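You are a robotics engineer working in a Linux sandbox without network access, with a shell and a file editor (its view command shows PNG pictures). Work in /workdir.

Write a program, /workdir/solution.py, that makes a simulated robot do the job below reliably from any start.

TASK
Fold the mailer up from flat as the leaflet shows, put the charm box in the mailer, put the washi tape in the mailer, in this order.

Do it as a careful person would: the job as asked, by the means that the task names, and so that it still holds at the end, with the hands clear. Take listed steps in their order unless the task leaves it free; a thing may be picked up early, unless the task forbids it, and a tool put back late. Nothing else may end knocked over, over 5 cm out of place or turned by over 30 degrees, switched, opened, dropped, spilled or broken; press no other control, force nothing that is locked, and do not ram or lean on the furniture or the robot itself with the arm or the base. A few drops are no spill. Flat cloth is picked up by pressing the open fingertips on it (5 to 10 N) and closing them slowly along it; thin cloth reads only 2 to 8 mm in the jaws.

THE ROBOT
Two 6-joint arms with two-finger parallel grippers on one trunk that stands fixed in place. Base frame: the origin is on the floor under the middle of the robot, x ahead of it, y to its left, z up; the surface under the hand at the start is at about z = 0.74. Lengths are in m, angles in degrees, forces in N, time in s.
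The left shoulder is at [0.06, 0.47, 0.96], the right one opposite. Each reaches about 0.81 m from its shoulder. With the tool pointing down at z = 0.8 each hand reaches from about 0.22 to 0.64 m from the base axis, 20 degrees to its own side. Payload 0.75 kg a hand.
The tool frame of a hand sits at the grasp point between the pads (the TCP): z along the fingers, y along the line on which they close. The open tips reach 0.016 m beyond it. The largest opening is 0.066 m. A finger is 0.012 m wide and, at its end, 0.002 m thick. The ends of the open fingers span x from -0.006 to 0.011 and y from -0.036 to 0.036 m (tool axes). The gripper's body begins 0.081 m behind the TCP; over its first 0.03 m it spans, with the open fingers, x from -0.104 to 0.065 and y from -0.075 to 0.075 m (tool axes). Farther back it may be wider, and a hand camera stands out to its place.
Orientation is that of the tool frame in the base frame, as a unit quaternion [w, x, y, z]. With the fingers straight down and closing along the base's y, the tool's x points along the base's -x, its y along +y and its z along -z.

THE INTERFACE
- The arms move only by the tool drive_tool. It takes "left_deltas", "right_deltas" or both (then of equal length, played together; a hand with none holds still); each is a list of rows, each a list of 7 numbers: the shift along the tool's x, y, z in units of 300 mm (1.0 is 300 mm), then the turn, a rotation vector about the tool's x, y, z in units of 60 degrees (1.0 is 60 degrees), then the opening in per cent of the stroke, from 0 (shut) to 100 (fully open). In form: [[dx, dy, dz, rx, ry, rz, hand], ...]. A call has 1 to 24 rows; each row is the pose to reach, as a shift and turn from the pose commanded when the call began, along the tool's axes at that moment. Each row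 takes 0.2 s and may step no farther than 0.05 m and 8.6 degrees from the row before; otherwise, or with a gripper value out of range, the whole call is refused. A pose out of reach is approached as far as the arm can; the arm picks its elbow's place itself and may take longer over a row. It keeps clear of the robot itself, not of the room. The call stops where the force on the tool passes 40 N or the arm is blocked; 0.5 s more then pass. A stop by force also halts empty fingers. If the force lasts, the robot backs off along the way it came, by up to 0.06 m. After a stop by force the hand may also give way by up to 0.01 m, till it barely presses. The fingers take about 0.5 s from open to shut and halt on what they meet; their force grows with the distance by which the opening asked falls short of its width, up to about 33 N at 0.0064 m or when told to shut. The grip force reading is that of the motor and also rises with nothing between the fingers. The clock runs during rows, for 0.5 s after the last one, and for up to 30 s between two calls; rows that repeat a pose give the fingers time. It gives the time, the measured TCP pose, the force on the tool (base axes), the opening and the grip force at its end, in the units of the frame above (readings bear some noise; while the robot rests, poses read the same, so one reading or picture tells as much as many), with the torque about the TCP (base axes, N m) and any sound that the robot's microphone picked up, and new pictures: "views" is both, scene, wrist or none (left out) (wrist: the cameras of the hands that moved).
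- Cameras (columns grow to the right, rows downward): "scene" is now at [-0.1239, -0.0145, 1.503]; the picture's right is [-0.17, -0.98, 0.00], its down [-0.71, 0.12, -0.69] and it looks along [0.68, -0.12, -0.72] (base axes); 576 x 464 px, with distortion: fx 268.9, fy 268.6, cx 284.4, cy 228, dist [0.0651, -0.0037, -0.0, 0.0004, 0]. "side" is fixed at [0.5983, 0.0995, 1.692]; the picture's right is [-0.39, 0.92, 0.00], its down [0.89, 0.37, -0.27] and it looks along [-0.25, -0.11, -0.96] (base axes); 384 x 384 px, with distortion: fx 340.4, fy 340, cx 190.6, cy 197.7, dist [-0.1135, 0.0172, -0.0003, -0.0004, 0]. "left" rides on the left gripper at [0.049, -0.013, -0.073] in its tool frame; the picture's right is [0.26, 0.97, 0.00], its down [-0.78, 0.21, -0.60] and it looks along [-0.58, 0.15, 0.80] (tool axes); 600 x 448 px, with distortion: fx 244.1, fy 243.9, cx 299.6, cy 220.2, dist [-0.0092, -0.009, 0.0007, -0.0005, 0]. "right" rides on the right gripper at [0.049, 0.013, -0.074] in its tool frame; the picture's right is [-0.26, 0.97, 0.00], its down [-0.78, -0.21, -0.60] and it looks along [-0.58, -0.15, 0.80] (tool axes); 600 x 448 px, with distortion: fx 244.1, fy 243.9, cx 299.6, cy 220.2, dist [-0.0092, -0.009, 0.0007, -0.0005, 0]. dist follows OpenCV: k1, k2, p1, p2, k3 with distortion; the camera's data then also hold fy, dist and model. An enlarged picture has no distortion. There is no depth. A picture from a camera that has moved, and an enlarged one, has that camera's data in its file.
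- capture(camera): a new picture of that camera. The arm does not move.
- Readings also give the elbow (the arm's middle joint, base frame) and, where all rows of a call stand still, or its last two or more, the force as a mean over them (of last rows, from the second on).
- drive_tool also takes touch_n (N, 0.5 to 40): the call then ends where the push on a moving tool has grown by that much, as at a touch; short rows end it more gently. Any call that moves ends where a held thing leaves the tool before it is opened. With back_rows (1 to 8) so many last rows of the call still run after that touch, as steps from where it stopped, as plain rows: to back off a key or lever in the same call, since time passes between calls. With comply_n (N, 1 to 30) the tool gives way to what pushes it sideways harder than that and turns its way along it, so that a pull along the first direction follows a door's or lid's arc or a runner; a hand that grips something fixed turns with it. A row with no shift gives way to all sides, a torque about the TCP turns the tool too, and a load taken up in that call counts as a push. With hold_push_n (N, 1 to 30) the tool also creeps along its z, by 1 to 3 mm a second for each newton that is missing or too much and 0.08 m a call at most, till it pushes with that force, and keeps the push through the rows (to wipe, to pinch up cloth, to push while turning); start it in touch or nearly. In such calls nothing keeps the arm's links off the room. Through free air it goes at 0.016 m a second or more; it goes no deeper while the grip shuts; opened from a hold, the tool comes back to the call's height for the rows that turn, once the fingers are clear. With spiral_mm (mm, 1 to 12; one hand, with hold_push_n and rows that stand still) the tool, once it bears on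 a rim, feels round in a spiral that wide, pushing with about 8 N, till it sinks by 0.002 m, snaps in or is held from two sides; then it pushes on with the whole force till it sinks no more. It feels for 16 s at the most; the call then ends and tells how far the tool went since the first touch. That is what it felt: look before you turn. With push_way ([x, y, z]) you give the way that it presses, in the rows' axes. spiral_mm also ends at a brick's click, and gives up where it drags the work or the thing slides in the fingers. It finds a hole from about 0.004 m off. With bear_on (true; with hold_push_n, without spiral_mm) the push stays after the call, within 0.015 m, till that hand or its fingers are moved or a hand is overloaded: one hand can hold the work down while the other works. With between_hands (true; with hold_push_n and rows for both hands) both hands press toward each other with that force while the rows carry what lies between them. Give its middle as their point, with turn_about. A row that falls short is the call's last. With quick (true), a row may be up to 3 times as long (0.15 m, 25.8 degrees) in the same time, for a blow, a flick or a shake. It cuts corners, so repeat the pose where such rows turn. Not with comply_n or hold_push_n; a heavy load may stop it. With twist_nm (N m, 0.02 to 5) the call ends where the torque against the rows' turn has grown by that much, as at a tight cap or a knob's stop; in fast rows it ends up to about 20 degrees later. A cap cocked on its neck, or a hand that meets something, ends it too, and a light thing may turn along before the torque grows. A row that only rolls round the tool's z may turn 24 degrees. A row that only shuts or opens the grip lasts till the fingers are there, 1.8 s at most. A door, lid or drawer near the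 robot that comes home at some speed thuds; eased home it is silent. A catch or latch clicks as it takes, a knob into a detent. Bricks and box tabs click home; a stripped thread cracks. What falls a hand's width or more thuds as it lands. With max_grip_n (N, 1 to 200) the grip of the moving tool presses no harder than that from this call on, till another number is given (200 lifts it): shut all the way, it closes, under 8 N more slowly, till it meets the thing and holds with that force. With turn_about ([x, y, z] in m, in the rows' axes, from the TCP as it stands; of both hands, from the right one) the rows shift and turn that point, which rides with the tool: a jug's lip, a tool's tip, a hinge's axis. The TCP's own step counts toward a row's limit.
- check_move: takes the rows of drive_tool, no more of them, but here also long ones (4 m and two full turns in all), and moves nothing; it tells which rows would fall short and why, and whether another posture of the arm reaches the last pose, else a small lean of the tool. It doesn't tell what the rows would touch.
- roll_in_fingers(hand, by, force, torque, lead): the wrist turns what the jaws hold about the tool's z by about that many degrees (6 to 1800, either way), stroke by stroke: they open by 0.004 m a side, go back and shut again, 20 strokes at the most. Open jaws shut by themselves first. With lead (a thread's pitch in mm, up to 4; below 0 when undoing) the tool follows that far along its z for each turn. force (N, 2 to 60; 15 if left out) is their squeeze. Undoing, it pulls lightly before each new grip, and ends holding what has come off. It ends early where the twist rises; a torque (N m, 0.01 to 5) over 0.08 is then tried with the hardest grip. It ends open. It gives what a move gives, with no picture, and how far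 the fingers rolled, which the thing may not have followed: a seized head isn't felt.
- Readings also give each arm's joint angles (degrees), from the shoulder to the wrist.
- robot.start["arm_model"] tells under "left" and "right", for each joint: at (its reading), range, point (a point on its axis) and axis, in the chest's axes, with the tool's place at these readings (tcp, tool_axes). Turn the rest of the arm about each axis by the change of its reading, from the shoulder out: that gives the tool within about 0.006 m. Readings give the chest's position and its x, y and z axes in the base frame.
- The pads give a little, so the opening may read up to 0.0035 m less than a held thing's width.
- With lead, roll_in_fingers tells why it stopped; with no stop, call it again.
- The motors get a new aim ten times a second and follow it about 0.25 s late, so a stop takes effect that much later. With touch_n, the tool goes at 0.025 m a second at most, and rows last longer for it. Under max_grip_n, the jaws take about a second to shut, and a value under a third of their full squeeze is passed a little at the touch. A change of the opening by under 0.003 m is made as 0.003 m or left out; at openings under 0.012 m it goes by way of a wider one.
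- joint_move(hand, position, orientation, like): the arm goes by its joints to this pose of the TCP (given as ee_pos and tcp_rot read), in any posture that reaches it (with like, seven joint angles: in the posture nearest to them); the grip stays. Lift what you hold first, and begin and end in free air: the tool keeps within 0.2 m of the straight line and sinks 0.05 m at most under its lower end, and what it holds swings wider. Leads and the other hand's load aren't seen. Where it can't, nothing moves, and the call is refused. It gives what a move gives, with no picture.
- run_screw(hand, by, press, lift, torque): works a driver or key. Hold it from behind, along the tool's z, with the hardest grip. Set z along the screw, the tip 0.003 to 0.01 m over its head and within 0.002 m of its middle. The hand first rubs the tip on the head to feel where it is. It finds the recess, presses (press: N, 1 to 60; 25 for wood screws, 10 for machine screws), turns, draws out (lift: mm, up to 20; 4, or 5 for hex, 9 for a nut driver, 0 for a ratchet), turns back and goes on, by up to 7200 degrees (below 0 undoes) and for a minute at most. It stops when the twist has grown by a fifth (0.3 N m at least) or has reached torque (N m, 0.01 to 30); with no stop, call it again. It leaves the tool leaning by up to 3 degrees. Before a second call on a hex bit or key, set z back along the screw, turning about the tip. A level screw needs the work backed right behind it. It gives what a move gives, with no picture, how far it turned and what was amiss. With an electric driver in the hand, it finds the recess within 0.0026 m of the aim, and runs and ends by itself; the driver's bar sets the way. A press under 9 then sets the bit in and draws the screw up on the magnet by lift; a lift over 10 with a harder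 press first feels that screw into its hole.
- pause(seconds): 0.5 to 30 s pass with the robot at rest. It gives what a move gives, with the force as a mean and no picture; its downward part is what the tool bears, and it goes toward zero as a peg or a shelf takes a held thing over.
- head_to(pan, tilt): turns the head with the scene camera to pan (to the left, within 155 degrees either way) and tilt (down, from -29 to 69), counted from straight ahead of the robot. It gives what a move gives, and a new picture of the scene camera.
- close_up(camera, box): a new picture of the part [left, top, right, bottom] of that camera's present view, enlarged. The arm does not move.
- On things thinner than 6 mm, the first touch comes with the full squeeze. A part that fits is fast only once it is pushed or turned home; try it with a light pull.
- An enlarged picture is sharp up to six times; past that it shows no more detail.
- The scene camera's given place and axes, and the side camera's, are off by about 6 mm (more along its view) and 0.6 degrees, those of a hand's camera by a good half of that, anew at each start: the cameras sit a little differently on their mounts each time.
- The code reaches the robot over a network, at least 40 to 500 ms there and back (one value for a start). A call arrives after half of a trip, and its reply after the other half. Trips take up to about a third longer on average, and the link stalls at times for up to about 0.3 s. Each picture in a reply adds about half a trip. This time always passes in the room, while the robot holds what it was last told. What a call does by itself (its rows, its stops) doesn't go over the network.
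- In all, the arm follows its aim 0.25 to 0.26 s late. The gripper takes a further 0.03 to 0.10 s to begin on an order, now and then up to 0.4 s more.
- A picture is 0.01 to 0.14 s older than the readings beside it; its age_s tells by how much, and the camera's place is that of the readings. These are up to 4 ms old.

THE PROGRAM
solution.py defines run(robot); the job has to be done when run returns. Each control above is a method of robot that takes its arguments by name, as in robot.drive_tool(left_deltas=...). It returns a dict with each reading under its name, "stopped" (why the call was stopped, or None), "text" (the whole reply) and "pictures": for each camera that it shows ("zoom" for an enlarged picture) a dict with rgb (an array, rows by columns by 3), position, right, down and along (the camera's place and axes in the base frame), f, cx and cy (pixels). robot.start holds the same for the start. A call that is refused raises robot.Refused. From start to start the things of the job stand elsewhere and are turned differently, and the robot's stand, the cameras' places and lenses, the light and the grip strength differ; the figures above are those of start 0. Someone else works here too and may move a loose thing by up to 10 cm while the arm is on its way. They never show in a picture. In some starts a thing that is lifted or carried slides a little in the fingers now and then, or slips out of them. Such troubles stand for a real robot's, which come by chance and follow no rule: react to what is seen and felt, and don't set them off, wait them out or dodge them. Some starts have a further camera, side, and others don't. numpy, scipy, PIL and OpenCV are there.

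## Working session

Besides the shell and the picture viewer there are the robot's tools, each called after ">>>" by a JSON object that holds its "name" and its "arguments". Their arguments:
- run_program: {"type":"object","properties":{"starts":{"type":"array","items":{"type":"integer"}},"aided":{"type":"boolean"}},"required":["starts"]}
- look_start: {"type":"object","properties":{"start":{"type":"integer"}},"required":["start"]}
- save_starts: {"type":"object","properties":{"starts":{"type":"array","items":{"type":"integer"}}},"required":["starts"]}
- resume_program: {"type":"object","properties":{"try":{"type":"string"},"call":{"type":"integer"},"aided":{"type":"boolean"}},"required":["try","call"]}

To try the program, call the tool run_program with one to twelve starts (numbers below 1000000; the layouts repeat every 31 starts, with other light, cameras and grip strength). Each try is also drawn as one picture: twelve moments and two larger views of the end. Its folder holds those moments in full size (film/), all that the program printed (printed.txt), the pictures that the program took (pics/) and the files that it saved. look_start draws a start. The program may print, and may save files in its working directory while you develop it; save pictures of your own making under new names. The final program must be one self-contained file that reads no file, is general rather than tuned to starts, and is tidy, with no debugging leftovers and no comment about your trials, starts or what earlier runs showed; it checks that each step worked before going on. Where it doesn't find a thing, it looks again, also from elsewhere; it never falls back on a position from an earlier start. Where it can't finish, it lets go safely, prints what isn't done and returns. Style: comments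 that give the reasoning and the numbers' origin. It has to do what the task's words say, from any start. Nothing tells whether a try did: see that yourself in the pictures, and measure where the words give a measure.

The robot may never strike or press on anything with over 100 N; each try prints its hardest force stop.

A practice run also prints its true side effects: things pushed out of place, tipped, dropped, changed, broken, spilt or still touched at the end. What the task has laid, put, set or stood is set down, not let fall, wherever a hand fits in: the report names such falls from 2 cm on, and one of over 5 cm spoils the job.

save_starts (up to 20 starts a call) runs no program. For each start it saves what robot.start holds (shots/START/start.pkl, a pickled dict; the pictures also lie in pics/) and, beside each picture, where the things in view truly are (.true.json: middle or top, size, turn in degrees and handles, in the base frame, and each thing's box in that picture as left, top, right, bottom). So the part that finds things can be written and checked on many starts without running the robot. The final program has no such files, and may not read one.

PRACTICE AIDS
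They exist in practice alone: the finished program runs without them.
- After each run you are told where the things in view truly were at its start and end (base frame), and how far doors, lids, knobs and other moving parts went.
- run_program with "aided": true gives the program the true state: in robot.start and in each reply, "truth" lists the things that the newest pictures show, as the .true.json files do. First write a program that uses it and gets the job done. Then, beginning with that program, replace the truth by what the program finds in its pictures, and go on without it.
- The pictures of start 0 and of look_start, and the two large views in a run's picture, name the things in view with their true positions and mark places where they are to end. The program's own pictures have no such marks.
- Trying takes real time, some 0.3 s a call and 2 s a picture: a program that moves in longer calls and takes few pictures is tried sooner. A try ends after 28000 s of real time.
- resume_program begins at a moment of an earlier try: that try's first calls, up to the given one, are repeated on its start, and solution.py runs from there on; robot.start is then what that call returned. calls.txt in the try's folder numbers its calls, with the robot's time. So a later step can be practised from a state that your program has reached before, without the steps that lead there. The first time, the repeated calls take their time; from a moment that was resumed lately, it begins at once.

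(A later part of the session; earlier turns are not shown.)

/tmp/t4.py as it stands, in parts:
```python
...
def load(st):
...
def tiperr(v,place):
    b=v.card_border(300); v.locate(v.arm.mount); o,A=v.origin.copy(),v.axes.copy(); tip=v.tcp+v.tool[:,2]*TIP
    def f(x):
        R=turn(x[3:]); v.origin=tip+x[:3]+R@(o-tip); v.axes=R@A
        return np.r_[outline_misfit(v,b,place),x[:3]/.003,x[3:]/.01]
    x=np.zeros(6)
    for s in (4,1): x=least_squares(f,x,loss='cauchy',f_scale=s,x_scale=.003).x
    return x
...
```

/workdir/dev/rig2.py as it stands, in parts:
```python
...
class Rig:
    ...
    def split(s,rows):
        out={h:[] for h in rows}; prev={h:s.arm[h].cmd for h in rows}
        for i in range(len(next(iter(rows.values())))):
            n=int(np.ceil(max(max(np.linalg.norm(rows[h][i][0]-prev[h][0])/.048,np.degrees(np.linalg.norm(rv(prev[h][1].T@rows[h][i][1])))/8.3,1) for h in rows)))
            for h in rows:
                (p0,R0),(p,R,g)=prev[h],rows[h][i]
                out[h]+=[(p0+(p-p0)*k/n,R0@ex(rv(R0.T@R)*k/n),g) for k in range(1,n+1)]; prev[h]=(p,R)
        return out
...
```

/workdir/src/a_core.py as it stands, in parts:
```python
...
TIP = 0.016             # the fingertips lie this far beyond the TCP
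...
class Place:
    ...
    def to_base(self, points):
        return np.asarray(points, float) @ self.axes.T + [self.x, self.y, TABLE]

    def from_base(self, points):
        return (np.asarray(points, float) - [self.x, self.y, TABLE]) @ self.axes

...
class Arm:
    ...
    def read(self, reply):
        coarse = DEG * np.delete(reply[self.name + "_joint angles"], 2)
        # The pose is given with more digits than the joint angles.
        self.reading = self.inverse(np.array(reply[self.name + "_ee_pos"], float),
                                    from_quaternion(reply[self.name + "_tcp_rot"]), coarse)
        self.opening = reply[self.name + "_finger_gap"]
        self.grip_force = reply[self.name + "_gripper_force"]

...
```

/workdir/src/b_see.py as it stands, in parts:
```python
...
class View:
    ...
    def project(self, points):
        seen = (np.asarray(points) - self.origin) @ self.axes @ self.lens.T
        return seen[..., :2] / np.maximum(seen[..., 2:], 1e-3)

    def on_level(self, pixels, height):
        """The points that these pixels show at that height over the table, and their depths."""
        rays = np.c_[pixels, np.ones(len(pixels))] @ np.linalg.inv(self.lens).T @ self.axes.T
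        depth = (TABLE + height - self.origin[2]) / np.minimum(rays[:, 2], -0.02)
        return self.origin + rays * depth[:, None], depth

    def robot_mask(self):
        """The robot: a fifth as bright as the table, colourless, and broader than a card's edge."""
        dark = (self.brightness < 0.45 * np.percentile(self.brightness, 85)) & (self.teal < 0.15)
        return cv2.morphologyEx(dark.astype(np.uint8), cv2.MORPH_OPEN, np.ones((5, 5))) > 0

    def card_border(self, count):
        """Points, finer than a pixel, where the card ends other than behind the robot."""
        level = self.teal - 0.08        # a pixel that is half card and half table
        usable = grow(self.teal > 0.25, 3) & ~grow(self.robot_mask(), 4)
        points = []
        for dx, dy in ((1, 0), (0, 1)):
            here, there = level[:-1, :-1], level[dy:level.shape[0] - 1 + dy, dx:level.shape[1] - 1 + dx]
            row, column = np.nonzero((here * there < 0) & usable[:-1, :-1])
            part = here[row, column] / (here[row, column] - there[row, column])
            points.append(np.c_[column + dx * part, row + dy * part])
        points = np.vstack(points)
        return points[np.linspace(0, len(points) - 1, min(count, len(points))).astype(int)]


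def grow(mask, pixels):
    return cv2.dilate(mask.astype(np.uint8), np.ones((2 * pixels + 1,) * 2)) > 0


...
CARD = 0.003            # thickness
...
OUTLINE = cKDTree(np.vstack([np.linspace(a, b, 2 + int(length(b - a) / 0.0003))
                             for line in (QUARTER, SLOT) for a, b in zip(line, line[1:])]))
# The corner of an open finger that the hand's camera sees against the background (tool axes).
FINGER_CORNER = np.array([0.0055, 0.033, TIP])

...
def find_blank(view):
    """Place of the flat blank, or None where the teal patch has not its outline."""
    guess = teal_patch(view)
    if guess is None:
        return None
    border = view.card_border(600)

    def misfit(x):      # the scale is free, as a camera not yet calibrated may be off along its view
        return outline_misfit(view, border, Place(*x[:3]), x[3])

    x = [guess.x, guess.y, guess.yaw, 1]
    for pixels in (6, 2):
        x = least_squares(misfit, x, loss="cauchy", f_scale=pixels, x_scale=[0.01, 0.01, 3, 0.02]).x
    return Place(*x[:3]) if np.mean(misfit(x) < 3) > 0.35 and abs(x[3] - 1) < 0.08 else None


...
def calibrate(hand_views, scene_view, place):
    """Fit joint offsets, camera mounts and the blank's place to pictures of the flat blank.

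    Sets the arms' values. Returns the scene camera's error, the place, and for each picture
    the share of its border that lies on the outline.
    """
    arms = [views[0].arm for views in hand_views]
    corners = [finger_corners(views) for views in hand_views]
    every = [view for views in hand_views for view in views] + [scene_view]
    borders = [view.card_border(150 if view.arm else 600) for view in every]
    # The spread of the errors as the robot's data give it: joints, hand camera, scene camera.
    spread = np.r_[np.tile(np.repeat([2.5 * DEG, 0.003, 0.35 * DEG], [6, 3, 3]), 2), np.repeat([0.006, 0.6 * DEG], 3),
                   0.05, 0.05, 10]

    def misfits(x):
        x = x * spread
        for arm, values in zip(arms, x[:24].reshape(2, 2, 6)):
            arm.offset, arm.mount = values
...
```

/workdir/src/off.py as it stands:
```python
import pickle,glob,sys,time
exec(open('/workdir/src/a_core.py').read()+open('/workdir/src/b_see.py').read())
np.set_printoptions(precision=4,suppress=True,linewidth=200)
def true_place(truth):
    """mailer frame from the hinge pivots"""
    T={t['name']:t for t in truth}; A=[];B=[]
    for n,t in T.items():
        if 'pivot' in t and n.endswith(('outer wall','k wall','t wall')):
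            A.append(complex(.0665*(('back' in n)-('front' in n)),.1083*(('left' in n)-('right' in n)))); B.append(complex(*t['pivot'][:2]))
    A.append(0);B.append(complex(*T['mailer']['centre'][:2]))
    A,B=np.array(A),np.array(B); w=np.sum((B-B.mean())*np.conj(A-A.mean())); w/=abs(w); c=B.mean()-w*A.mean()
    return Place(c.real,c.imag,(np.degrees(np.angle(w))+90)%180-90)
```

```bash
cd /workdir/dev; for f in rig2.py s2.py s3.py; do echo "#### $f"; cat $f; done
```

```text
#### rig2.py
LOG=[]; TRACE=[]; STATES={}; RESUME=None; G=[]; TXT=open('log.txt','w')
def say(*a): print(*a,file=TXT,flush=True)
DZ={'left':np.array([0,0,.0045]),'right':np.array([0,0,.0008])}
TABLE=.74; TIP=.016; STROKE=.066
SAG=np.radians([0,.14,.16,.6,.5,0]); FRIC=np.radians([.22,.75,.52,.25,.2,.35]); KJ=np.array([100,220,200,15,35,12.])
def grav(h,q):
    p,F,o,a=chain(h,q); e,w=o[2],o[3]; t=np.zeros(6)
    for m,c,n in((0.8,(o[0]+e)/2,2),(0.9,(e+w)/2,3),(0.9,w+F[:,2]*.07,6)):
        t[:n]+=(np.cross(c-o[:n],[0,0,-9.81*m])*a[:n]).sum(1)
    return t
class Arm:
    def __init__(s,h,r):
        s.h=h; s.cgap=STROKE; s.off=np.zeros(6); s.dir=np.zeros(6); s.trim=np.zeros(6)
        s.read(r); s.cmd=(s.rp,s.rR); s.q=s.rq.copy(); s.gap=float(np.clip(r[h+'_finger_gap'],0,STROKE)); s.F=np.zeros(3)
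    def read(s,r):
        h=s.h; s.rp=np.array(r[h+'_ee_pos'],float); s.rR=q2R(r[h+'_tcp_rot']); s.rq=ik(h,s.rp,s.rR,jr(r,h))[0]; s.rgap=r[h+'_finger_gap']; s.rF=r[h+'_force']
    def true(s):
        p,R=fk(s.h,s.rq+s.off); return p-DZ[s.h],R
    def aim(s):
        p,R=fk(s.h,s.q); return p-DZ[s.h],R
    def row(s,p,R,F,lever=np.zeros(3)):
        q,m=ik(s.h,p+DZ[s.h],R,s.q)
        s.dir=np.clip(s.dir+(q-s.q)/np.radians(.15),-1,1); s.q=q
        c=q-s.off-SAG*grav(s.h,q)+FRIC*s.dir+s.trim+jac(s.h,q).T@np.r_[F,np.cross(R@lever,F)]/KJ
        TRACE.append((s.h,c,p,R))
        if m<0 or (c>HI).any() or (c<LO).any(): s.bad=np.round(np.degrees(c))
        return fk(s.h,np.clip(c,LO+.002,HI-.002))
class W:
    """waypoint: fingertip position, rotation, gap, finger (-1,0,1), force"""
    def __init__(s,tip,R,gap=0.,finger=0,F=(0,0,0),cgap=None,joints=False):
        s.joints=joints; s.cgap=gap if cgap is None else cgap; s.tip=np.array(tip,float); s.R=R; s.gap=gap; s.lever=np.array([0,finger*gap/2,TIP]); s.F=np.array(F,float)
class Rig:
    def __init__(s,robot):
        s.robot=robot; s.arm={h:Arm(h,robot.start) for h in SG}; s.n=0; s.c=np.zeros(3); s.M=np.eye(3); s.truth={}
        s.note(robot.start,'start'); s.n=0
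    def note(s,r,tag=''):
        s.n+=1
        for h,a in s.arm.items():
            if h+'_ee_pos' in r: a.read(r)
        LOG.append((tag,{h:a.cmd for h,a in s.arm.items()},r))
        if r.get('pictures') and 'truth' in r:
            T={t['name']:t for t in r['truth']}; s.truth=T
            o={''.join(w[0] for w in n.split()[1:]).upper():t['now'] for n,t in T.items() if 'now' in t}
            m=T.get('mailer',{})
            say(f"   #{s.n} {tag} truth",m.get('centre'),m.get('yaw'),m.get('tilt'),' '.join(f'{k}={v:.1f}' for k,v in sorted(o.items()) if abs(v)>1.5 and k in SHOW))
        for l in r['text'].split('\n'):
            if 'sound' in l or 'click' in l or 'thud' in l: say('   ',l)
        return r
    def snap(s): STATES[s.n]=pickle.dumps(({h:a.__dict__ for h,a in s.arm.items()},s.n,s.c,s.M,s.truth))
    def zoom(s,tag='',box=(175,140,395,316)): s.snap(); return s.note(s.robot.close_up(camera='scene',box=list(box)),tag)
    def setM(s,x,y,yaw): s.c=np.array([x,y,TABLE]); s.M=Rz(yaw)
    def jm(s,h,p,R):
        s.snap(); a=s.arm[h]; r=s.robot.joint_move(hand=h,position=list(map(float,p)),orientation=R2q(R)); a.cmd=(np.array(p,float),R); s.note(r,'jm'); a.q=a.rq+a.off; a.dir[:]=0; a.F=np.zeros(3)
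    def split(s,rows):
        out={h:[] for h in rows}; prev={h:s.arm[h].cmd for h in rows}
        for i in range(len(next(iter(rows.values())))):
            n=int(np.ceil(max(max(np.linalg.norm(rows[h][i][0]-prev[h][0])/.048,np.degrees(np.linalg.norm(rv(prev[h][1].T@rows[h][i][1])))/8.3,1) for h in rows)))
            for h in rows:
                (p0,R0),(p,R,g)=prev[h],rows[h][i]
                out[h]+=[(p0+(p-p0)*k/n,R0@ex(rv(R0.T@R)*k/n),g) for k in range(1,n+1)]; prev[h]=(p,R)
        return out
    def move(s,tag='',views='none',step=0.025,ang=6.0,hold=0,**kw):
        s.snap(); paths={h:kw.pop(h) for h in SG if h in kw}
        nw=len(next(iter(paths.values()))); rows={h:[] for h in paths}
        for h in paths: s.arm[h].bad=None
        for i in range(nw):
            n=1; seg={}
            for h in paths:
                a=s.arm[h]; w=paths[h][i]; p0,R0=a.aim(); t0=p0+R0@w.lever; t1=s.c+s.M@w.tip; dr=rv(R0.T@s.M@w.R)
                seg[h]=(t0,t1,R0,dr,a.F,s.M@w.F,w)
                n=max(n,np.linalg.norm(t1-t0)/step,np.degrees(np.linalg.norm(dr))/ang,np.linalg.norm(s.M@w.F-a.F)/4)
            goal={}
            for h,(t0,t1,R0,dr,F0,F1,w) in seg.items():
                if w.joints:
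                    a=s.arm[h]; R=s.M@w.R; goal[h]=(a.q.copy(),ik(h,t1-R@w.lever+DZ[h],R)[0]); n=max(n,np.degrees(np.abs(goal[h][1]-goal[h][0]).max())/7)
            n=int(np.ceil(n-1e-6))
            for h,(t0,t1,R0,dr,F0,F1,w) in seg.items():
                a=s.arm[h]
                for k in np.arange(1,n+1)/n:
                    if h in goal:
                        p,R=fk(h,goal[h][0]+(goal[h][1]-goal[h][0])*k); rows[h].append((*a.row(p-DZ[h],R,F1),w.cgap)); continue
                    R=R0@ex(dr*k); rows[h].append((*a.row(t0+(t1-t0)*k-R@w.lever,R,F0+(F1-F0)*k,w.lever),w.cgap))
                a.F=F1; a.gap=w.gap; a.cgap=w.cgap
        for h in paths:
            rows[h]+=[rows[h][-1]]*hold
            if s.arm[h].bad is not None: say('UNREACHABLE',tag,h,s.arm[h].bad)
        rows=s.split(rows); N=len(next(iter(rows.values()))); b=0; tries=0
        while b<N:
            args={}
            for h in rows:
                p0,R0=s.arm[h].cmd
                args[h+'_deltas']=[[*map(float,R0.T@(p-p0)/0.3),*map(float,np.degrees(rv(R0.T@R))/60),float(np.clip(g/STROKE*100,0,100))] for p,R,g in rows[h][b:b+24]]
            r=s.robot.drive_tool(views=views if b+24>=N else 'none',**args,**kw)
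            for h in rows: s.arm[h].cmd=rows[h][b:b+24][-1][:2]
            s.note(r,tag)
            extra=[l for l in r['text'].split('\n') if 'short' in l]
            if extra: say('   ',extra)
            if r['stopped'] or extra:
                old={h:s.arm[h].cmd for h in SG}
                for h in (SG if r['stopped'] else paths): a=s.arm[h]; a.cmd=fk(h,a.rq-SAG*grav(h,a.rq+a.off))
                if r['stopped'] and 'held thing' in r['stopped'] and tries<4:
                    tries+=1; k=int(r['stopped'].split('row ')[1].split()[0]); say('   resumed after',r['stopped'][:30])
                    n=len(next(iter(rows.values())))-(b+k-1)
                    rows={h:rows[h][b+k-1:] if h in rows else [(*old[h],s.arm[h].cgap)]*n for h in SG}
                    rows=s.split(rows); N=len(rows['left']); b=0; continue
                for h in (SG if r['stopped'] else paths): a=s.arm[h]; a.q=a.rq+a.off; a.F=np.zeros(3)
                break
            b+=24
        for h in paths:
            a=s.arm[h]; w=paths[h][-1]; p,R=a.true(); t=s.M.T@(p+R@w.lever-s.c)
            say(f"#{s.n} {tag} {h[0]} t={r.get('t')} tip={np.round(t*1000).astype(int)} err={np.round((t-w.tip)*1000).astype(int)} rot={np.degrees(np.linalg.norm(rv(R.T@s.M@w.R))):.1f} F={a.rF} gap={a.rgap*1000:.1f}/{r[h+'_gripper_force']:.0f} q1={np.degrees(a.rq[1]):.0f} q4={np.degrees(a.rq[4]):.0f}",r['stopped'] or '')
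        return r
def dump():
    G[0].snap(); pickle.dump(STATES,open('states.pkl','wb')); pickle.dump(LOG,open('log.pkl','wb'))
def tool(h,pitch,lean,roll=0):
    """pitch: tip towards +x; lean: tip towards the mailer's middle; roll about the tool's z; jaws close along x at roll 0"""
    s=-SG[h]; p,l,r=np.radians([pitch,lean,roll])
    return Ry(-p)@Rx(-s*l)@Rz(s*r)@frame([0,0,-1],[s,0,0])
OFFS={'left':[2.1,-0.4,0.6,-3.6,-2.3,1.1],'right':[-0.9,0.5,-1.,1.6,1.9,-0.8]}
def setup(robot):
    if RESUME:
        import base64
        g=Rig.__new__(Rig); g.robot=robot; A,g.n,g.c,g.M,g.truth=pickle.loads(base64.b64decode(RESUME)); g.arm={}
        for h in A: g.arm[h]=Arm.__new__(Arm); g.arm[h].__dict__=A[h]
        G.append(g); return g
    g=Rig(robot); G.append(g)
    for h in SG: g.arm[h].off=np.radians(OFFS[h]); g.arm[h].q=g.arm[h].rq+g.arm[h].off
    return g
def pose_from_truth(g):
    A=[];B=[]
    for n,t in g.truth.items():
        if 'pivot' in t and n.endswith(('outer wall','k wall','t wall')):
            A.append(complex(.0665*(('back' in n)-('front' in n)),.1083*(('left' in n)-('right' in n)))); B.append(complex(*t['pivot'][:2]))
    A.append(0);B.append(complex(*g.truth['mailer']['centre'][:2]))
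    A,B=np.array(A),np.array(B); w=np.sum((B-B.mean())*np.conj(A-A.mean())); w/=abs(w); c=B.mean()-w*A.mean()
    g.setM(c.real,c.imag,np.angle(w)); say('mailer',g.c,np.degrees(np.angle(w)))
def tipnow(g,h,w):
    p,R=g.arm[h].true(); return g.M.T@(p+R@w.lever-g.c)
def drag(g,x,y,yaw):
    P=lambda z,F=0:{h:[W([0,-.15*SG[h],z],tool(h,10,20),F=(0,0,-F))] for h in SG}
    g.move('above',**P(.03))
    g.move('down',**P(.004),step=.008)
    g.move('press',**P(.004,4))
    g.setM(x,y,yaw)
    g.move('drag',**P(.004,4),step=.01)
    g.move('rel',**P(.004,0))
    g.move('up',**P(.04))
    g.zoom(); pose_from_truth(g)

def ty(h,lean,pitch=10):
    """jaws along y, tip leaning to the middle"""
    s=-SG[h]
    return Rx(-s*np.radians(lean))@Ry(-np.radians(pitch))@DOWN
def wz(g,h,tag,box=(150,150,450,400)):
    return g.note(g.robot.close_up(camera=h,box=list(box)),tag)
def look(g,tag=''):
    g.zoom(tag); pose_from_truth(g)
OTHER={'left':'right','right':'left'}

def away(g):
    g.move('away',**{k:[W([0,-SG[k]*.2,.14],tool(k,10,20))] for k in SG},step=.04)
    look(g)
#### s2.py
cs=lambda a:np.array([np.cos(np.radians(a)),np.sin(np.radians(a))])
def ang(g,n): return g.truth.get('mailer '+n,{}).get('now',np.nan)
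cat=lambda *a:{h:sum((x[h] for x in a),[]) for h in a[0]}
L=.0615; FLIP=Rz(np.pi)
def J(w): w.joints=True; return w
def ear1(g,h,side=1,N=5.5,lean=25,top=44):
    o=OTHER[h]; s=-SG[h]; H=holder(g,o,side*.093,0.05)
    def P(a,d=0,z=0,N=0,Fz=0):
        c,n=cs(a); L=.0602+d
        return W([side*.093,s*(.1048+L*c),z+L*n],ty(h,lean,0),.034,s,(0,-s*N*c,-Fz-N*n*.5))
    g.move('above',**{h:[J(P(0,.009,.1))],o:[J(H(.1))]},step=.04)
    g.move('down',**{h:[P(0,.009,.04),P(0,.009,.008),P(0,.009),P(0,.009,Fz=1)],o:[H(.04),H(.011),H(.003),H(.003,14)]},step=.02)
    g.move('push',**{h:[P(0,Fz=1),P(0,N=N+1,Fz=2)],o:[H(.003,14),H(.003,14,0,s*N*.5)]},step=.005)
    A=[x for x in (0,2,4,6,9,12,15,18,21,24,28,32,36,40) if x<top]+[top]
    g.move('lift',**{h:[P(a,N=N*min(1,1.3-a/top)) for a in A],o:[H(.003,14,0,s*N*.5*min(1,1.3-a/top)) for a in A]},step=.01,hold=1)
    g.zoom()
    g.move('rel',**{h:[P(top-10,.012),P(top-10,.012,.02),P(top-10,.012,.08)],o:[H(.003,10),H(.003),H(.1)]},step=.025)
    look(g)
def spin(side,a,p,R):
    """turn a pose about the long wall's hinge"""
    Q=Ry(-side*np.radians(a)); o=np.array([side*.0665,0,.0015]); return o+Q@(np.array(p)-o),Q@R
def holder(g,h,v,u):
    return lambda z,F=0,Fx=0,Fy=0:W([v,-SG[h]*u,z],ty(h,35,5),0,0,(Fx,Fy,-F))
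def crank(g,h,side,H,top=58,e=45,beta=10):
    s=-SG[h]; o=OTHER[h]; R=ty(h,90-e,-10 if side>0 else 20); v=side*.1
    d=np.array([0,s*cs(e)[0],cs(e)[1]]); grip=np.array([v,s*.1048,.0015])+.028*d
    K=lambda u,z:W([v,s*u,z],R,.034,s)
    g.move('pre',**{h:[J(K(.18,.12))],o:[J(H(.1))]},step=.04)
    g.move('under',**{h:[K(.18,.04),K(.18,.007),K(.155,.006),K(.143,.007)],o:[H(.04),H(.012),H(.003),H(.003,12)]},step=.02)
    g.move('pinch',**{h:[W(grip,R,.003,cgap=0)]},step=.008,hold=2); g.zoom()
    def C(a,T=0,gap=.003,cg=0,out=0):
        p,Q=spin(side,a,grip+out*d,R); return W(p,Q,gap,0,(-side*T*cs(a)[1],0,T*cs(a)[0]),cgap=cg)
    g.move('crank',**{h:[C(a,min(a/14,1)*4) for a in (7,14,25,35,45,top)]},ang=5); g.zoom()
    rest=.62*(top-14)
    g.move('back',**{h:[C(rest+3)]},ang=5)
    g.move('open',**{h:[C(rest+3,0,.04,.04),C(rest+3,0,.04,.04),C(rest+3,0,.04,.04,.08)]},step=.02); g.zoom()
    return rest
def unbend(g,h,side,rest):
    def P(e,z=0,F=0):
        p,_=spin(side,rest,[side*.088,-SG[h]*(.1048+.05*cs(e)[0]),.003+.05*cs(e)[1]],np.eye(3))
        return W(p+[0,0,z],ty(h,10,5),0,0,(0,0,-F))
    g.move('unbend',**{h:[J(P(22,.06))]},step=.04)
    g.move('unbend',**{h:[P(22,.008),P(10),P(-3,0,1.5)]},step=.015); g.zoom()
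    g.move('up',**{h:[P(10),P(10,.08)]},step=.025); g.zoom()
def over(g,h,side,H,rest,top=152,u=.04,lean=25,p0=12,gap=.045):
    s=-SG[h]; o=OTHER[h]; fing=side*s
    def P(v,z,T=0,a=0,pitch=0):
        return W([side*(.0665+v),s*u,z+.0015],tool(h,-side*pitch,lean),gap,fing,(-side*T*cs(a)[1],0,T*cs(a)[0]))
    def edge(a,drop,T):
        c=L*cs(a); return P(c[0]-drop*np.tan(np.radians(p0-4))+.0015,c[1]-drop,T,a,p0)
    def face(a,r,T,pitch=0,b=None):
        c=r*cs(a)+.0015*np.array([cs(a)[1],-cs(a)[0]]); return P(*c,T,b or a,pitch)
    g.move('pre',**{h:[J(P(L+.012,.1,pitch=p0)),P(L+.012,.008,pitch=p0)]},step=.03)
    g.move('raise',**{h:[edge(rest,L*cs(rest)[1]-.008,0),edge(40,.019,1.5),edge(55,.018,3),edge(70,.015,3.3),face(88,.05,3.5)],o:[H(.003,14,side*k) for k in (0,1,2,2,2)]},step=.012); g.zoom()
    for A in (((102,4,.05),(112,5.5,.05),(122,6,.05),(135,6,.052)),((145,10,.054),(top,13,.054))):
        g.move('over',**{h:[face(a,r,T,b=a+8) for a,T,r in A],o:[H(.003,14,side*.5*T*cs(a+8)[1]) for a,T,r in A]},step=.012,hold=2); g.zoom()
    g.move('off',**{h:[face(130,.05,2.5),face(105,.05,1),face(85,.05,0),face(70,.05,0),face(78,.11,0)],o:[H(.003,14,side*1)]+[H(.003,12)]*4},step=.02); g.zoom()
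def hup(g,o,H):
    g.move('hup',**{o:[H(.003),H(.1)]},step=.03); look(g)
def wall(g,h,side):
    o=OTHER[h]
    ear1(g,h,side)
    H=holder(g,o,-side*.015,.05)
    rest=crank(g,h,side,H); pose_from_truth(g)
    unbend(g,h,side,rest-1)
    over(g,h,side,H,rest-2)
    hup(g,o,H)
#### s3.py
def holder2(g,h,v,u,lean):
    return lambda z,F=0,Fx=0,Fy=0:W([v,-SG[h]*u,z],ty(h,lean,5),0,0,(Fx,Fy,-F))
def hon(g,o,H,F=14):
    g.move('hold',**{o:[J(H(.11)),H(.04),H(.011),H(.003),H(.003,F)]},step=.03)
def tuck(g,h,side,lean=30,z0=.014):
    s=-SG[h]; R=tool(h,0,lean)
    def P(v,u,z,gap,f,F=(0,0,0),cgap=None): return W([side*v,s*u,z],R,gap,f*side*s,F,cgap)
    def E(e,gap,f,d=.038,T=1.5):
        c,n=cs(e); u=.1048+d*c+.0015*n+.0048*np.clip(e/15,-1,1); v=.0665-d*n+.0015*c
        return P(v,u,z0,gap,f,(-side*T*c,-s*T*n,0))
    g.move('pre',**{h:[J(P(.115,.14,.1,STROKE,1)),P(.115,.14,z0,STROKE,1)]},step=.03)
    g.move('swing',**{h:[E(-30,STROKE,1,T=0),E(0,.055,1),E(25,.045,1),E(50,.045,1),E(75,.045,1),E(95,.045,1),E(115,.045,1)]},step=.015); g.zoom()
    g.move('back',**{h:[E(90,.045,1,T=0),E(55,.045,1,T=0),P(.04,.155,.085,STROKE,1),P(.028,.155,.085,STROKE,-1),P(.028,.155,z0,STROKE,-1)]},step=.025); g.zoom()
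    g.move('fold',**{h:[E(70,STROKE,-1,.042,0),E(95,STROKE,-1,.042),E(120,.055,-1,.042),E(140,.04,-1,.042),E(155,.028,-1,.042)]},step=.015); g.zoom()
    g.move('pinch',**{h:[P(.0635,.07,z0,.008,0,cgap=0)]},step=.015,hold=2); g.zoom()
    g.move('open',**{h:[P(.0635,.07,z0,.008,0,cgap=.03),E(140,.04,-1,.042,0),E(115,STROKE,-1,.042,0),E(85,STROKE,-1,.042,0),P(.025,.125,.1,STROKE,-1)]},step=.02); g.zoom()
```

```bash
cd /workdir/dev; for f in s4.py s5.py s6.py e34.py; do echo "#### $f"; cat $f; done
```

```text
#### s4.py
def chainpt(a,b,c,r):
    """point r along the inner wall's centre plane, and its direction angle"""
    return np.array([.1083,.0015])+.063*cs(a)+.0067*cs(a+b)+r*cs(a+b+c)
def flap(g,h,H,N=4.5,lean=25):
    o=OTHER[h]; s=-SG[h]
    def P(t,d=0,z=0,N=0,Fz=0):
        u,zz=chainpt(t,t,t*.8,.058+d)
        return W([0,s*u,zz-.0015+z],ty(h,lean,0),.034,s,(0,-s*N,-Fz))
    g.move('above',**{h:[J(P(0,.009,.1)),P(0,.009,.04),P(0,.009,.008),P(0,.009),P(0,.009,Fz=1)]},step=.02)
    g.move('push',**{h:[P(0,Fz=1),P(0,N=N,Fz=2)],o:[H(.003,14),H(.003,14,0,s*N*.5)]},step=.005); g.zoom()
    for A in ((0,.7,1.4,2,3,4,5.5,7),(9,11,13,16,19,22,25,28)):
        g.move('lift',**{h:[P(a,N=N*min(1,1.2-a/28)) for a in A],o:[H(.003,14,0,s*N*.5*min(1,1.2-a/28)) for a in A]},step=.01,hold=1)
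        g.zoom()
    g.move('rel',**{h:[P(20,.006),P(14,.015),P(14,.03,.04)],o:[H(.003,14)]*3},step=.025); g.zoom()
def roll(g,h,H):
    o=OTHER[h]; s=-SG[h]
    def P(a,psi,r,lean,gap,T=0):
        d=a+psi; n=cs(d-90); u,z=chainpt(a,psi/2,psi/2,r)+.0015*n
        return W([0,s*u,z],ty(h,lean,0),gap,-s,(0,-s*T*n[0],-T*n[1]))
    T=lambda u,z,lean=40:W([0,s*u,z],ty(h,lean,0),0,-s)
    g.move('under',**{h:[T(.262,.06),T(.262,.01),T(.215,.01)]},step=.02)
    g.move('raise',**{h:[P(a,p,.035,40,0,1.2) for a,p in ((20,20),(35,20),(50,20),(65,20),(80,20),(90,25))]},step=.02); g.zoom()
    for A in (((50,30,.04),(75,25,.05),(95,20,.052)),((120,12,.046),(145,6,.036)),((165,2,.024),)):
        g.move('roll',**{h:[P(90,p,.04,lean,gap,3 if p<90 else 1 if p<100 else 0) for p,lean,gap in A]},step=.012,hold=1); g.zoom()
    K=lambda z,gap,cg:W([0,s*.105,z],ty(h,0,0),gap,0,cgap=cg)
    g.move('pinch',**{h:[K(.023,.01,0)]},step=.01,hold=3); g.zoom()
    g.move('open',**{h:[K(.023,.03,.03),K(.023,.04,.04),K(.1,.04,.04)]},step=.03); g.zoom()
#### s5.py
def flap(g,h,H,N=4.5,lean=25,want=4.5):
    o=OTHER[h]; s=-SG[h]
    def P(t,d=0,z=0,N=0,Fz=0):
        u,zz=chainpt(t,t,t*.8,.058+d)
        return W([0,s*u,zz-.0015+z],ty(h,lean,0),.034,s,(0,-s*N,-Fz))
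    g.move('above',**{h:[J(P(0,.009,.1)),P(0,.009,.04),P(0,.009,.008),P(0,.009),P(0,.009,Fz=1)]},step=.02)
    r=g.move('push',**{h:[P(0,Fz=1),P(0,N=N,Fz=2)],o:[H(.003,14),H(.003,14,0,s*N*.5)]},step=.005)
    for i in range(4):
        f=r[h+'_gripper_force']; say('N',N,'reading',f)
        if f>=want-.5: break
        N+=min(2,(want-f)*.9)
        r=g.move('push',**{h:[P(0,N=N,Fz=2)],o:[H(.003,14,0,s*N*.5)]},step=.005)
    g.zoom()
    for A in ((0,.7,1.4,2,3,4,5.5,7),(9,11,13,16,19,22,25,28)):
        g.move('lift',**{h:[P(a,N=N*min(1,1.2-a/28)) for a in A],o:[H(.003,14,0,s*N*.5*min(1,1.2-a/28)) for a in A]},step=.01,hold=1)
        g.zoom()
    g.move('rel',**{h:[P(20,.006),P(14,.015),P(14,.03,.04)],o:[H(.003,14)]*3},step=.025); g.zoom()
def roll(g,h,H):
    o=OTHER[h]; s=-SG[h]
    def P(a,psi,r,lean,gap,T=0):
        b=min(psi*.85,97) if a==90 else psi/2
        d=a+psi; n=cs(d-90); u,z=chainpt(a,b,psi-b,r)+.0015*n
        return W([0,s*u,z],ty(h,lean,0),gap,-s,(0,-s*T*n[0],-T*n[1]))
    T=lambda u,z,lean=35:W([0,s*u,z],ty(h,lean,0),0,-s)
    g.move('under',**{h:[T(.25,.06),T(.25,.012),T(.215,.012)]},step=.02)
    g.move('raise',**{h:[P(a,p,.035,35,0,1.2) for a,p in ((20,20),(35,20),(50,20),(65,20),(80,20),(90,25))]},step=.02); g.zoom()
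    g.move('roll',**{h:[P(90,50,.04,30,.04,3),P(90,75,.045,25,.05,3),P(90,100,.049,18,.06,1)]},step=.012); g.zoom()
    g.move('hup',**{o:[H(.003),H(.09),J(W([0,-s*.2,.13],ty(o,20,0)))]},step=.03); g.zoom()
    g.move('roll',**{h:[P(90,p,.05,lean,gap) for p,lean,gap in ((120,10,.054),(140,2,.043),(155,0,.032))]},step=.012,hold=1); g.zoom()
    K=lambda z,gap,cg,lean=0,u=.104:W([0,s*u,z],ty(h,lean,0),gap,0,cgap=cg)
    for cg in (.013,.009,.006):
        g.move('pinch',**{h:[K(.017,.01,cg)]},step=.01,hold=2); g.zoom()
    g.move('open',**{h:[K(.017,.03,.03),K(.017,.04,.04),K(.1,.04,.04)]},step=.03); g.zoom()
def seat(g,h):
    s=-SG[h]; pose_from_truth(g)
    def T(z,F=0,u=.1045,v=0): return W([v,s*u,z],tool(h,0,5),0,0,(0,0,-F))
    g.move('above',**{h:[J(T(.1)),T(.075)]},step=.02)
    g.move('press',**{h:[T(.066,4)]},step=.004,hold=2); g.zoom()
    g.move('up',**{h:[T(.1)]},step=.02); g.zoom()
SHOW=('BW','FW','RIW','ROW','RWT','RBE','RFE')
#### s6.py
def over(g,h,side,H,rest,u=.04,lean=25,p0=12,gap=.045):
    s=-SG[h]; o=OTHER[h]; fing=side*s
    def P(v,z,T=0,a=0,pitch=0):
        return W([side*(.0665+v),s*u,z+.0015],tool(h,-side*pitch,lean),gap,fing,(-side*T*cs(a)[1],0,T*cs(a)[0]))
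    def edge(a,drop,T):
        c=L*cs(a); return P(c[0]-drop*np.tan(np.radians(p0-4))+.0015,c[1]-drop,T,a,p0)
    def face(a,r,T,pitch=0,b=None):
        c=r*cs(a)+.0015*np.array([cs(a)[1],-cs(a)[0]]); return P(*c,T,b or a,pitch)
    g.move('pre',**{h:[J(P(L+.012,.1,pitch=p0)),P(L+.012,.008,pitch=p0)]},step=.03)
    g.move('raise',**{h:[edge(rest,L*cs(rest)[1]-.008,0),edge(40,.019,1.5),edge(55,.018,3),edge(70,.015,3.3),face(88,.05,3.5)],o:[H(.003,14,side*k) for k in (0,1,2,2,2)]},step=.012); g.zoom()
    for A in (((102,4,.05),(112,5.5,.05),(122,6,.05),(135,6,.052)),((145,9,.054),(152,12,.054)),((156,14,.054),)):
        g.move('over',**{h:[face(a,r,T,b=a+(8 if a<140 else 12)) for a,T,r in A],o:[H(.003,14,side*.5*T*cs(a+8)[1]) for a,T,r in A]},step=.012,hold=2); g.zoom()
    g.move('off',**{h:[face(150,.054,4),face(130,.05,2.5),face(105,.05,1),face(85,.05,0),face(70,.05,0),face(78,.11,0)],o:[H(.003,14,side*1)]+[H(.003,12)]*5},step=.02); g.zoom()
def tuck(g,h,side,lean=30,z0=.014):
    s=-SG[h]; R=tool(h,0,lean)
    def P(v,u,z,gap,f,F=(0,0,0),cgap=None): return W([side*v,s*u,z],R,gap,f*side*s,F,cgap)
    def E(e,gap,f,d=.038,T=1.5):
        c,n=cs(e); u=.1048+d*c+.0015*n+.0048*np.clip(e/15,-1,1); v=.0665-d*n+.0015*c
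        return P(v,u,z0,gap,f,(-side*T*c,-s*T*n,0))
    g.move('pre',**{h:[J(P(.122,.128,.1,STROKE,1)),P(.122,.128,z0,STROKE,1)]},step=.03)
    g.move('swing',**{h:[E(-50,STROKE,1,T=0),E(-30,STROKE,1),E(0,.055,1),E(25,.045,1),E(50,.045,1),E(75,.045,1),E(95,.045,1),E(115,.045,1)]},step=.015); g.zoom()
    g.move('back',**{h:[E(90,.045,1,T=0),E(55,.045,1,T=0),P(.04,.155,.085,STROKE,1),P(.028,.155,.085,STROKE,-1),P(.028,.155,z0,STROKE,-1)]},step=.025); g.zoom()
    g.move('fold',**{h:[E(70,STROKE,-1,.042,0),E(95,STROKE,-1,.042),E(120,.055,-1,.042),E(140,.04,-1,.042),E(155,.028,-1,.042)]},step=.015); g.zoom()
    g.move('pinch',**{h:[P(.0635,.07,z0,.008,0,cgap=0)]},step=.015,hold=2); g.zoom()
    g.move('open',**{h:[P(.0635,.07,z0,.008,0,cgap=.03),E(140,.04,-1,.042,0),E(115,STROKE,-1,.042,0),E(85,STROKE,-1,.042,0),P(.025,.125,.1,STROKE,-1)]},step=.02); g.zoom()
SHOW=('BW','FW','RIW','ROW','RWT','RBE','RFE','LIW','LOW','LWT','LBE','LFE')
#### e34.py
def run(robot):
    g=setup(robot)
    g.note(robot.head_to(pan=0,tilt=55))
    for h in SG: g.jm(h,[0.40,-0.26*SG[h],.90],tool(h,10,20))
    look(g)
    drag(g,.39,0.02,np.radians(7))
    away(g)
    try:
        wall(g,'left',1)
        away(g); drag(g,.465,0,np.radians(-8)); away(g)
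        wall(g,'left',-1)
        for h in ('left','right'):
            o=OTHER[h]; H=holder2(g,o,0,.06,10)
            g.move('park',**{h:[J(W([0,-SG[h]*.2,.13],tool(h,0,30)))]},step=.04)
            hon(g,o,H)
            tuck(g,h,1); tuck(g,h,-1)
            hup(g,o,H)
        for h in ('left','right'):
            o=OTHER[h]; H=holder2(g,o,0,.045,14); pose_from_truth(g)
            g.move('park',**{h:[J(W([0,-SG[h]*.24,.13],ty(h,25,0)))]},step=.04)
            hon(g,o,H)
            flap(g,h,H); roll(g,h,H); seat(g,h)
    finally: dump()
```

```bash
cd /workdir; export OMP_NUM_THREADS=1; cat > /tmp/t5.py <<'E'
exec(open('/tmp/t4.py').read().split("if __name__")[0])
st=int(sys.argv[1])
arms,V,ZZ,tp=load(st); p0=find_blank(ZZ[1])
print(p0,tp)
ims=[]
full=np.vstack([np.c_[OUTLINE.data*[a,b],np.full(len(OUTLINE.data),CARD)] for a in (1,-1) for b in (1,-1)])[::4]
for h in (1,-1):
    for v in V[h][:12]:
        im=np.clip(v.rgb,0,255).astype(np.uint8).copy()
        P=p0.to_base(full); ok=((P-v.origin)@v.axes)[:,2]>.01
        for p in v.project(P[ok]): cv2.circle(im,(int(p[0]),int(p[1])),1,(255,255,0),-1)
        for p in v.card_border(150): cv2.circle(im,(int(p[0]),int(p[1])),3,(255,0,0),-1)
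        ims.append(cv2.resize(im,None,fx=.5,fy=.5,interpolation=cv2.INTER_AREA))
M=np.vstack([np.hstack(ims[i:i+6]) for i in range(0,24,6)])
cv2.imwrite('/tmp/m.png',M[...,::-1])
E
python3 /tmp/t5.py 2; python3 /tmp/t4.py 2
```

```text
Place(x=np.float64(0.47335617381898465), y=np.float64(-0.01430100953389023), yaw=np.float64(-1.5076475652557142)) Place(x=np.float64(0.48234682425510733), y=np.float64(-0.018681578808350953), yaw=np.float64(-1.2630943992201935))
2 13s place err [-33.7 -32.1  -5.2] again [-37.4  16.    2.2] share [0.07 0.38]
    1 [ 6.3  1.2 -1.6 -3.7 -1.5  0.7] [-4.  -1.1  1.2] fit sd [0.9 1.3 0.7] val mean [-0.1  1.   0. ] sd [0.6 1.1 0.7] tips [ 1.3  3.5 -1.3  2.2]
    -1 [-1.5  0.3  4.3  2.8  3.7  1. ] [-1.9 -1.2 -7.9] fit sd [19.8  6.7 10.2] val mean [-8.  -9.7 15.2] sd [9.9 5.  3.4] tips [ 30.   73.   58.7 101.8]
```

View /tmp/m.png

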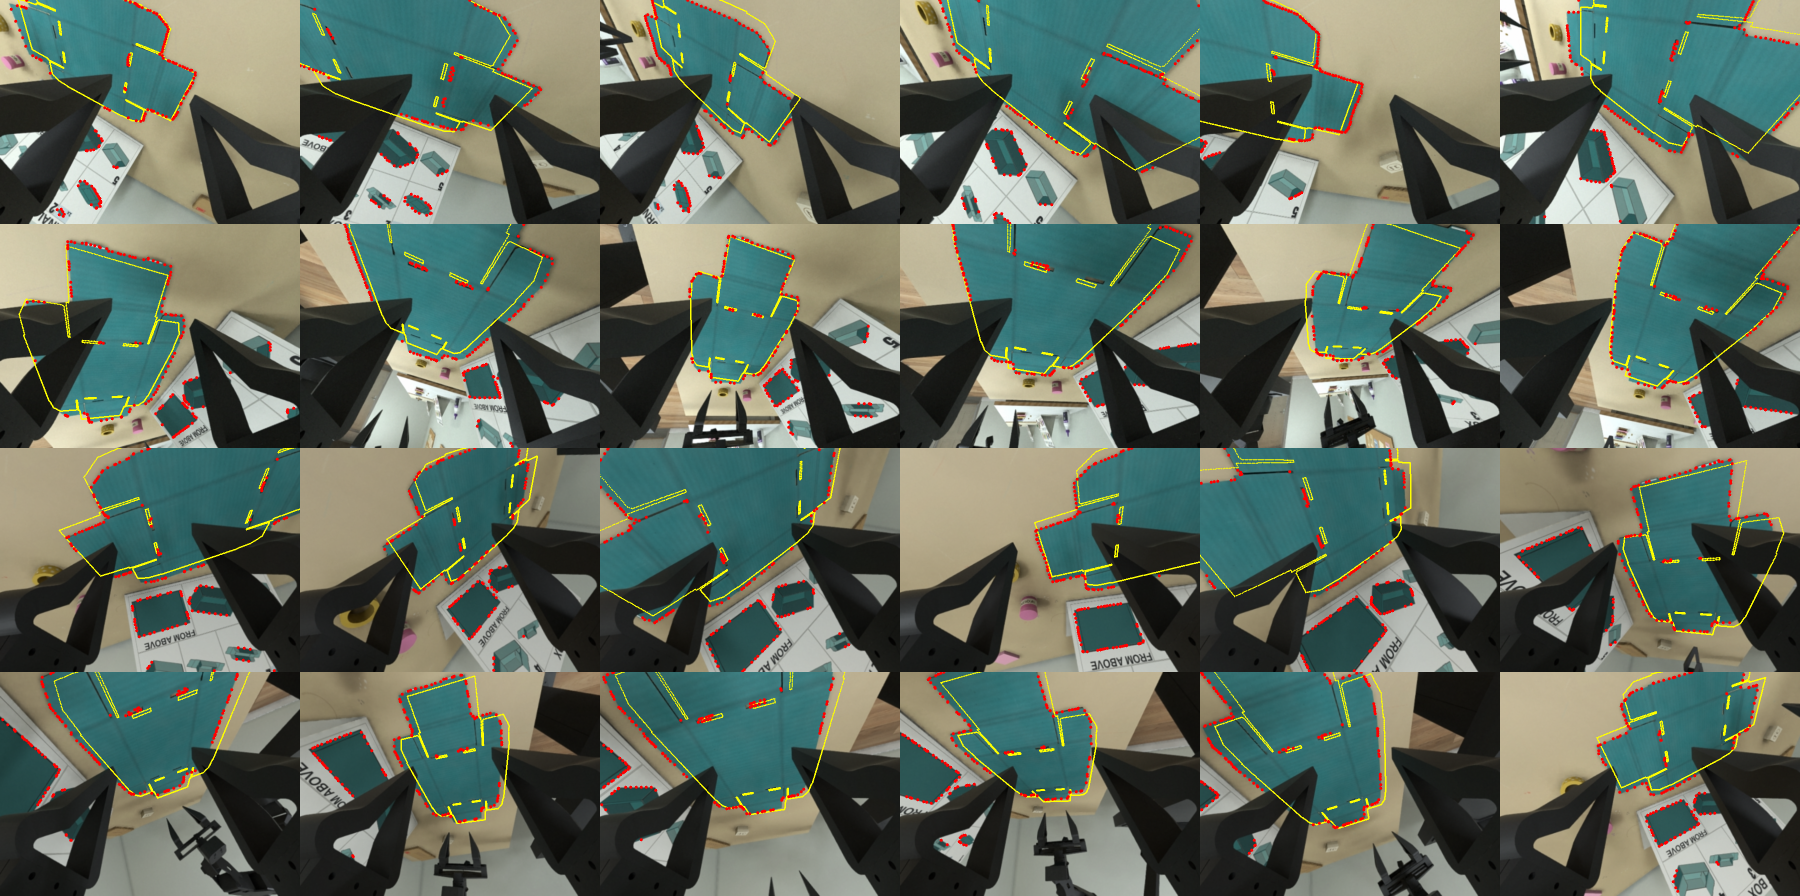

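```bash
cd /workdir; export OMP_NUM_THREADS=1; python3 - <<'E'
import re
s=open('src/b_see.py').read()
old=s[s.index("    def card_border(self, count):"):s.index("def grow(")]
new='''    def card_border(self, place, count):
        """Points, finer than a pixel, where the flat blank ends other than behind the robot."""
        _, labels = cv2.connectedComponents((self.teal > 0.25).astype(np.uint8))
        rows, columns = np.nonzero(labels)
        at = np.abs(place.from_base(self.on_level(np.c_[columns, rows], CARD)[0]))
        # Patches that lie mostly beside the blank are the leaflet's drawings.
        on_blank = np.bincount(labels[rows, columns], np.where((at[:, 0] < 0.135) & (at[:, 1] < 0.25), 1, -2), 1) > 0
        usable = grow(on_blank[labels], 3) & ~grow(self.robot_mask(), 4)
        level = self.teal - 0.08        # a pixel that is half card and half table
        points = []
        for dx, dy in ((1, 0), (0, 1)):
            here, there = level[:-1, :-1], level[dy:level.shape[0] - 1 + dy, dx:level.shape[1] - 1 + dx]
            row, column = np.nonzero((here * there < 0) & usable[:-1, :-1])
            part = here[row, column] / (here[row, column] - there[row, column])
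            points.append(np.c_[column + dx * part, row + dy * part])
        points = np.vstack(points)
        return points[np.linspace(0, len(points) - 1, min(count, len(points))).astype(int)]


'''
s=s.replace(old,new).replace("view.card_border(600)","view.card_border(guess, 600)").replace("view.card_border(150 if","view.card_border(place, 150 if")
s=s.replace("FINGER_CORNER = np.array([0.0055, 0.033, TIP])","FINGER_CORNER = np.array([0.0055, 0.033, TIP])")
open('src/b_see.py','w').write(s)
E
sed -i 's/v.card_border(300)/v.card_border(place,300)/' /tmp/t4.py
(python3 /tmp/t4.py 2 5 8 9 18 0 > /tmp/o1 &  python3 /tmp/t4.py 1 3 4 6 7 14 > /tmp/o2; wait; cat /tmp/o1 /tmp/o2)
```

```text
2 3s place err [ 1.9 -6.4 -1.1] again [ 0. -0.  0.] share [0.98 1.  ]
    1 [ 2.5  1.3 -1.8 -3.7 -1.5  1. ] [-3.9 -1.5  1.9] fit sd [1.  1.3 0.9] val mean [0.  0.7 0.2] sd [0.6 1.  0.8] tips [ 1.6  4.6 -0.4  3.3]
    -1 [-1.2  0.4 -0.5  1.6  1.8 -0.4] [ 0.2 -1.7 -2.4] fit sd [0.9 1.3 0.4] val mean [ 0.3 -0.5 -0.3] sd [0.5 0.8 0.6] tips [ 1.5  2.8 -0.8  3.4]
5 3s place err [ 0.8 -5.7 -0.7] again [-0. -0.  0.] share [0.98 1.  ]
    1 [ 0.3  0.2 -0.3  1.9 -2.2  6.5] [-2.7  1.6  0.1] fit sd [1.1 1.1 1.1] val mean [-0.2  0.5 -0.4] sd [1.  0.7 0.8] tips [ 0.2  3.3 -3.   2. ]
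    -1 [ 0.1  0.6 -0.2 -2.   0.7  0.7] [-4.2  4.7 -0.1] fit sd [0.8 1.1 0.7] val mean [-0.5 -0.3  1. ] sd [0.8 0.7 1. ] tips [-0.   0.7 -2.1  3.8]
8 3s place err [-2.1  2.2  0.4] again [-0.  -0.1 -0. ] share [0.99 1.  ]
    1 [-1.4  0.3 -0.4  2.6  2.   2. ] [ 2.   0.8 -3. ] fit sd [0.9 1.1 0.9] val mean [-0.4  0.5 -1.2] sd [1.1 0.7 0.6] tips [ 1.1  5.7 -1.9  1. ]
    -1 [-0.4  0.1 -0.1  2.5 -0.5  1.8] [-3.8  0.9 -0.4] fit sd [0.9 0.6 0.9] val mean [-0.4 -0.3 -0.3] sd [0.8 0.6 0.9] tips [2.  1.5 1.5 6.3]
9 3s place err [ 3.5 -6.1 -0.7] again [0. 0. 0.] share [0.94 1.  ]
    1 [ 0.8  0.7 -0.8  0.3 -1.6  1.2] [ 1.1  3.4 -0.9] fit sd [0.6 1.2 0.9] val mean [-0.2  0.1  0.8] sd [0.6 1.  0.5] tips [2.4 2.8 3.  0.1]
    -1 [-0.3  0.5 -0.5 -0.8  1.1 -0.8] [-0.8  2.9  5.6] fit sd [0.9 1.1 0.8] val mean [-0.  -0.4  0.4] sd [0.5 0.9 0.6] tips [0.5 0.3 1.1 1.4]
18 3s place err [-3.2 -1.6 -0. ] again [-0. -0.  0.] share [0.96 1.  ]
    1 [ 0.6  0.4 -0.5 -1.1  1.3 -3.6] [-0.  -0.1  1.4] fit sd [0.9 1.2 1.1] val mean [-0.6 -0.1  1.4] sd [0.8 1.  0.9] tips [ 1.3 -0.2  4.9 -0.5]
    -1 [ 1.3  0.6 -0.4 -3.4  0.7  1.5] [-1.  -1.   5.1] fit sd [1.  1.3 0.7] val mean [-0.4 -0.   0.5] sd [0.6 1.2 0.7] tips [-0.1  0.1 -0.9  3.3]
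0 3s place err [ 0.3 -4.  -0.4] again [-0.  -0.1  0. ] share [0.84 1.  ]
    1 [ 0.1  0.6 -0.9  1.3 -0.7  2. ] [-7.7 -2.3 -3.7] fit sd [1.3 1.3 0.8] val mean [-0.1  0.2 -0.2] sd [1.1 0.9 0.7] tips [-0.7  6.2 -2.8  2.1]
    -1 [ 1.   0.6 -0.5 -3.4  0.5  0.7] [ 1.1  1.2 -1.5] fit sd [1.  1.1 0.7] val mean [-0.2 -0.5  0.7] sd [0.6 0.6 0.8] tips [ 1.7  2.3 -1.6  4.5]
1 3s place err [-6.2 -3.2 -0.8] again [0.  0.1 0.1] share [0.98 1.  ]
    1 [ 0.7  0.4 -0.3 -0.1  0.6  1.9] [-3.2 -1.4  1.1] fit sd [1.1 1.2 1.2] val mean [-0.4  0.7  0.3] sd [0.5 0.7 0.5] tips [ 2.4  3.7 -0.3  1.4]
    -1 [-0.7  0.4 -0.2  0.8  3.  -5. ] [-4.4  1.5  1.6] fit sd [0.8 0.9 0.9] val mean [-0.7 -0.3  0.3] sd [0.8 1.  1.3] tips [ 1.9  0.9 -0.8  3.6]
3 3s place err [11.3  2.8  0.3] again [-0. -0.  0.] share [0.93 1.  ]
    1 [-0.1  0.5 -0.5 -1.2 -1.7 -0.8] [-3.6  0.6 -2.1] fit sd [1.  1.1 0.7] val mean [-0.   0.   0.4] sd [0.4 1.  0.7] tips [3.  5.2 2.3 2.3]
    -1 [-0.5  0.4 -0.7  3.3 -3.8  1.7] [ 1.9 -0.8 -2.8] fit sd [0.6 1.1 0.7] val mean [-0.1 -0.3 -0. ] sd [0.4 1.  0.6] tips [ 1.9  0.1 -0.7  3.8]
4 3s place err [ 0.5 -5.8 -0.4] again [-0. -0.  0.] share [0.97 1.  ]
    1 [ 0.1  0.2 -0.5  1.8 -1.4  0.2] [ 0.3 -1.6 -6.1] fit sd [0.9 1.1 0.5] val mean [-0.2  0.2  0.2] sd [0.9 0.8 1.1] tips [1.2 5.3 0.4 4.3]
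    -1 [ 0.5  0.6 -0.5 -2.6  0.8 -2. ] [-0.2  3.2  1.8] fit sd [1.  1.1 0.8] val mean [-0.2 -0.2  0.4] sd [1.  0.8 0.5] tips [ 1.7  1.3 -0.2  3. ]
6 3s place err [-1.6  3.   0.3] again [0. 0. 0.] share [0.98 1.  ]
    1 [ 0.4  0.4 -0.5 -1.2  2.   0.9] [ 1.7 -0.2  0.2] fit sd [0.8 0.9 1.2] val mean [-0.3  0.4 -0.1] sd [0.7 0.9 0.8] tips [-0.7  0.9 -0.2 -0.5]
    -1 [ 0.   0.4 -0.8  1.6  0.4 -1.7] [2.2 3.4 0.3] fit sd [0.7 0.7 0.8] val mean [-0.  -0.4 -0.5] sd [0.5 0.6 0.7] tips [0.3 1.3 0.1 3.1]
7 3s place err [-5.8 -1.6 -0.1] again [ 0. -0. -0.] share [0.96 1.  ]
    1 [-0.2  0.3 -0.8  2.3  2.5 -4.4] [ 0.1 -3.4 -1.1] fit sd [0.8 0.9 1. ] val mean [ 0.4  0.1 -0.4] sd [0.8 0.8 0.5] tips [-2.1  2.4 -3.1 -0.1]
    -1 [-0.2  0.6 -0.4  0.1  2.5 -1.4] [-1.3 -1.1  5.2] fit sd [0.9 1.2 0.6] val mean [-0.4  0.1  0.7] sd [0.8 1.  0.4] tips [ 0.1  0.7 -1.4  2.5]
14 3s place err [ 1.2 -2.9 -0.5] again [-0.   0.1  0.1] share [0.96 1.  ]
    1 [-0.8 -0.1 -0.1  3.5 -1.6 -0.4] [ 2.9  0.6 -0.1] fit sd [0.8 1.2 0.8] val mean [-0.5  0.3 -0.6] sd [0.7 1.2 0.8] tips [ 2.8  5.6 -0.4  4. ]
    -1 [-1.9  0.2 -0.4  4.   1.4 -0.4] [-0.8 -2.   2. ] fit sd [0.7 0.7 0.5] val mean [-0.4 -0.2 -0.7] sd [0.6 0.4 0.7] tips [2.3 1.3 0.1 3.7]
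```

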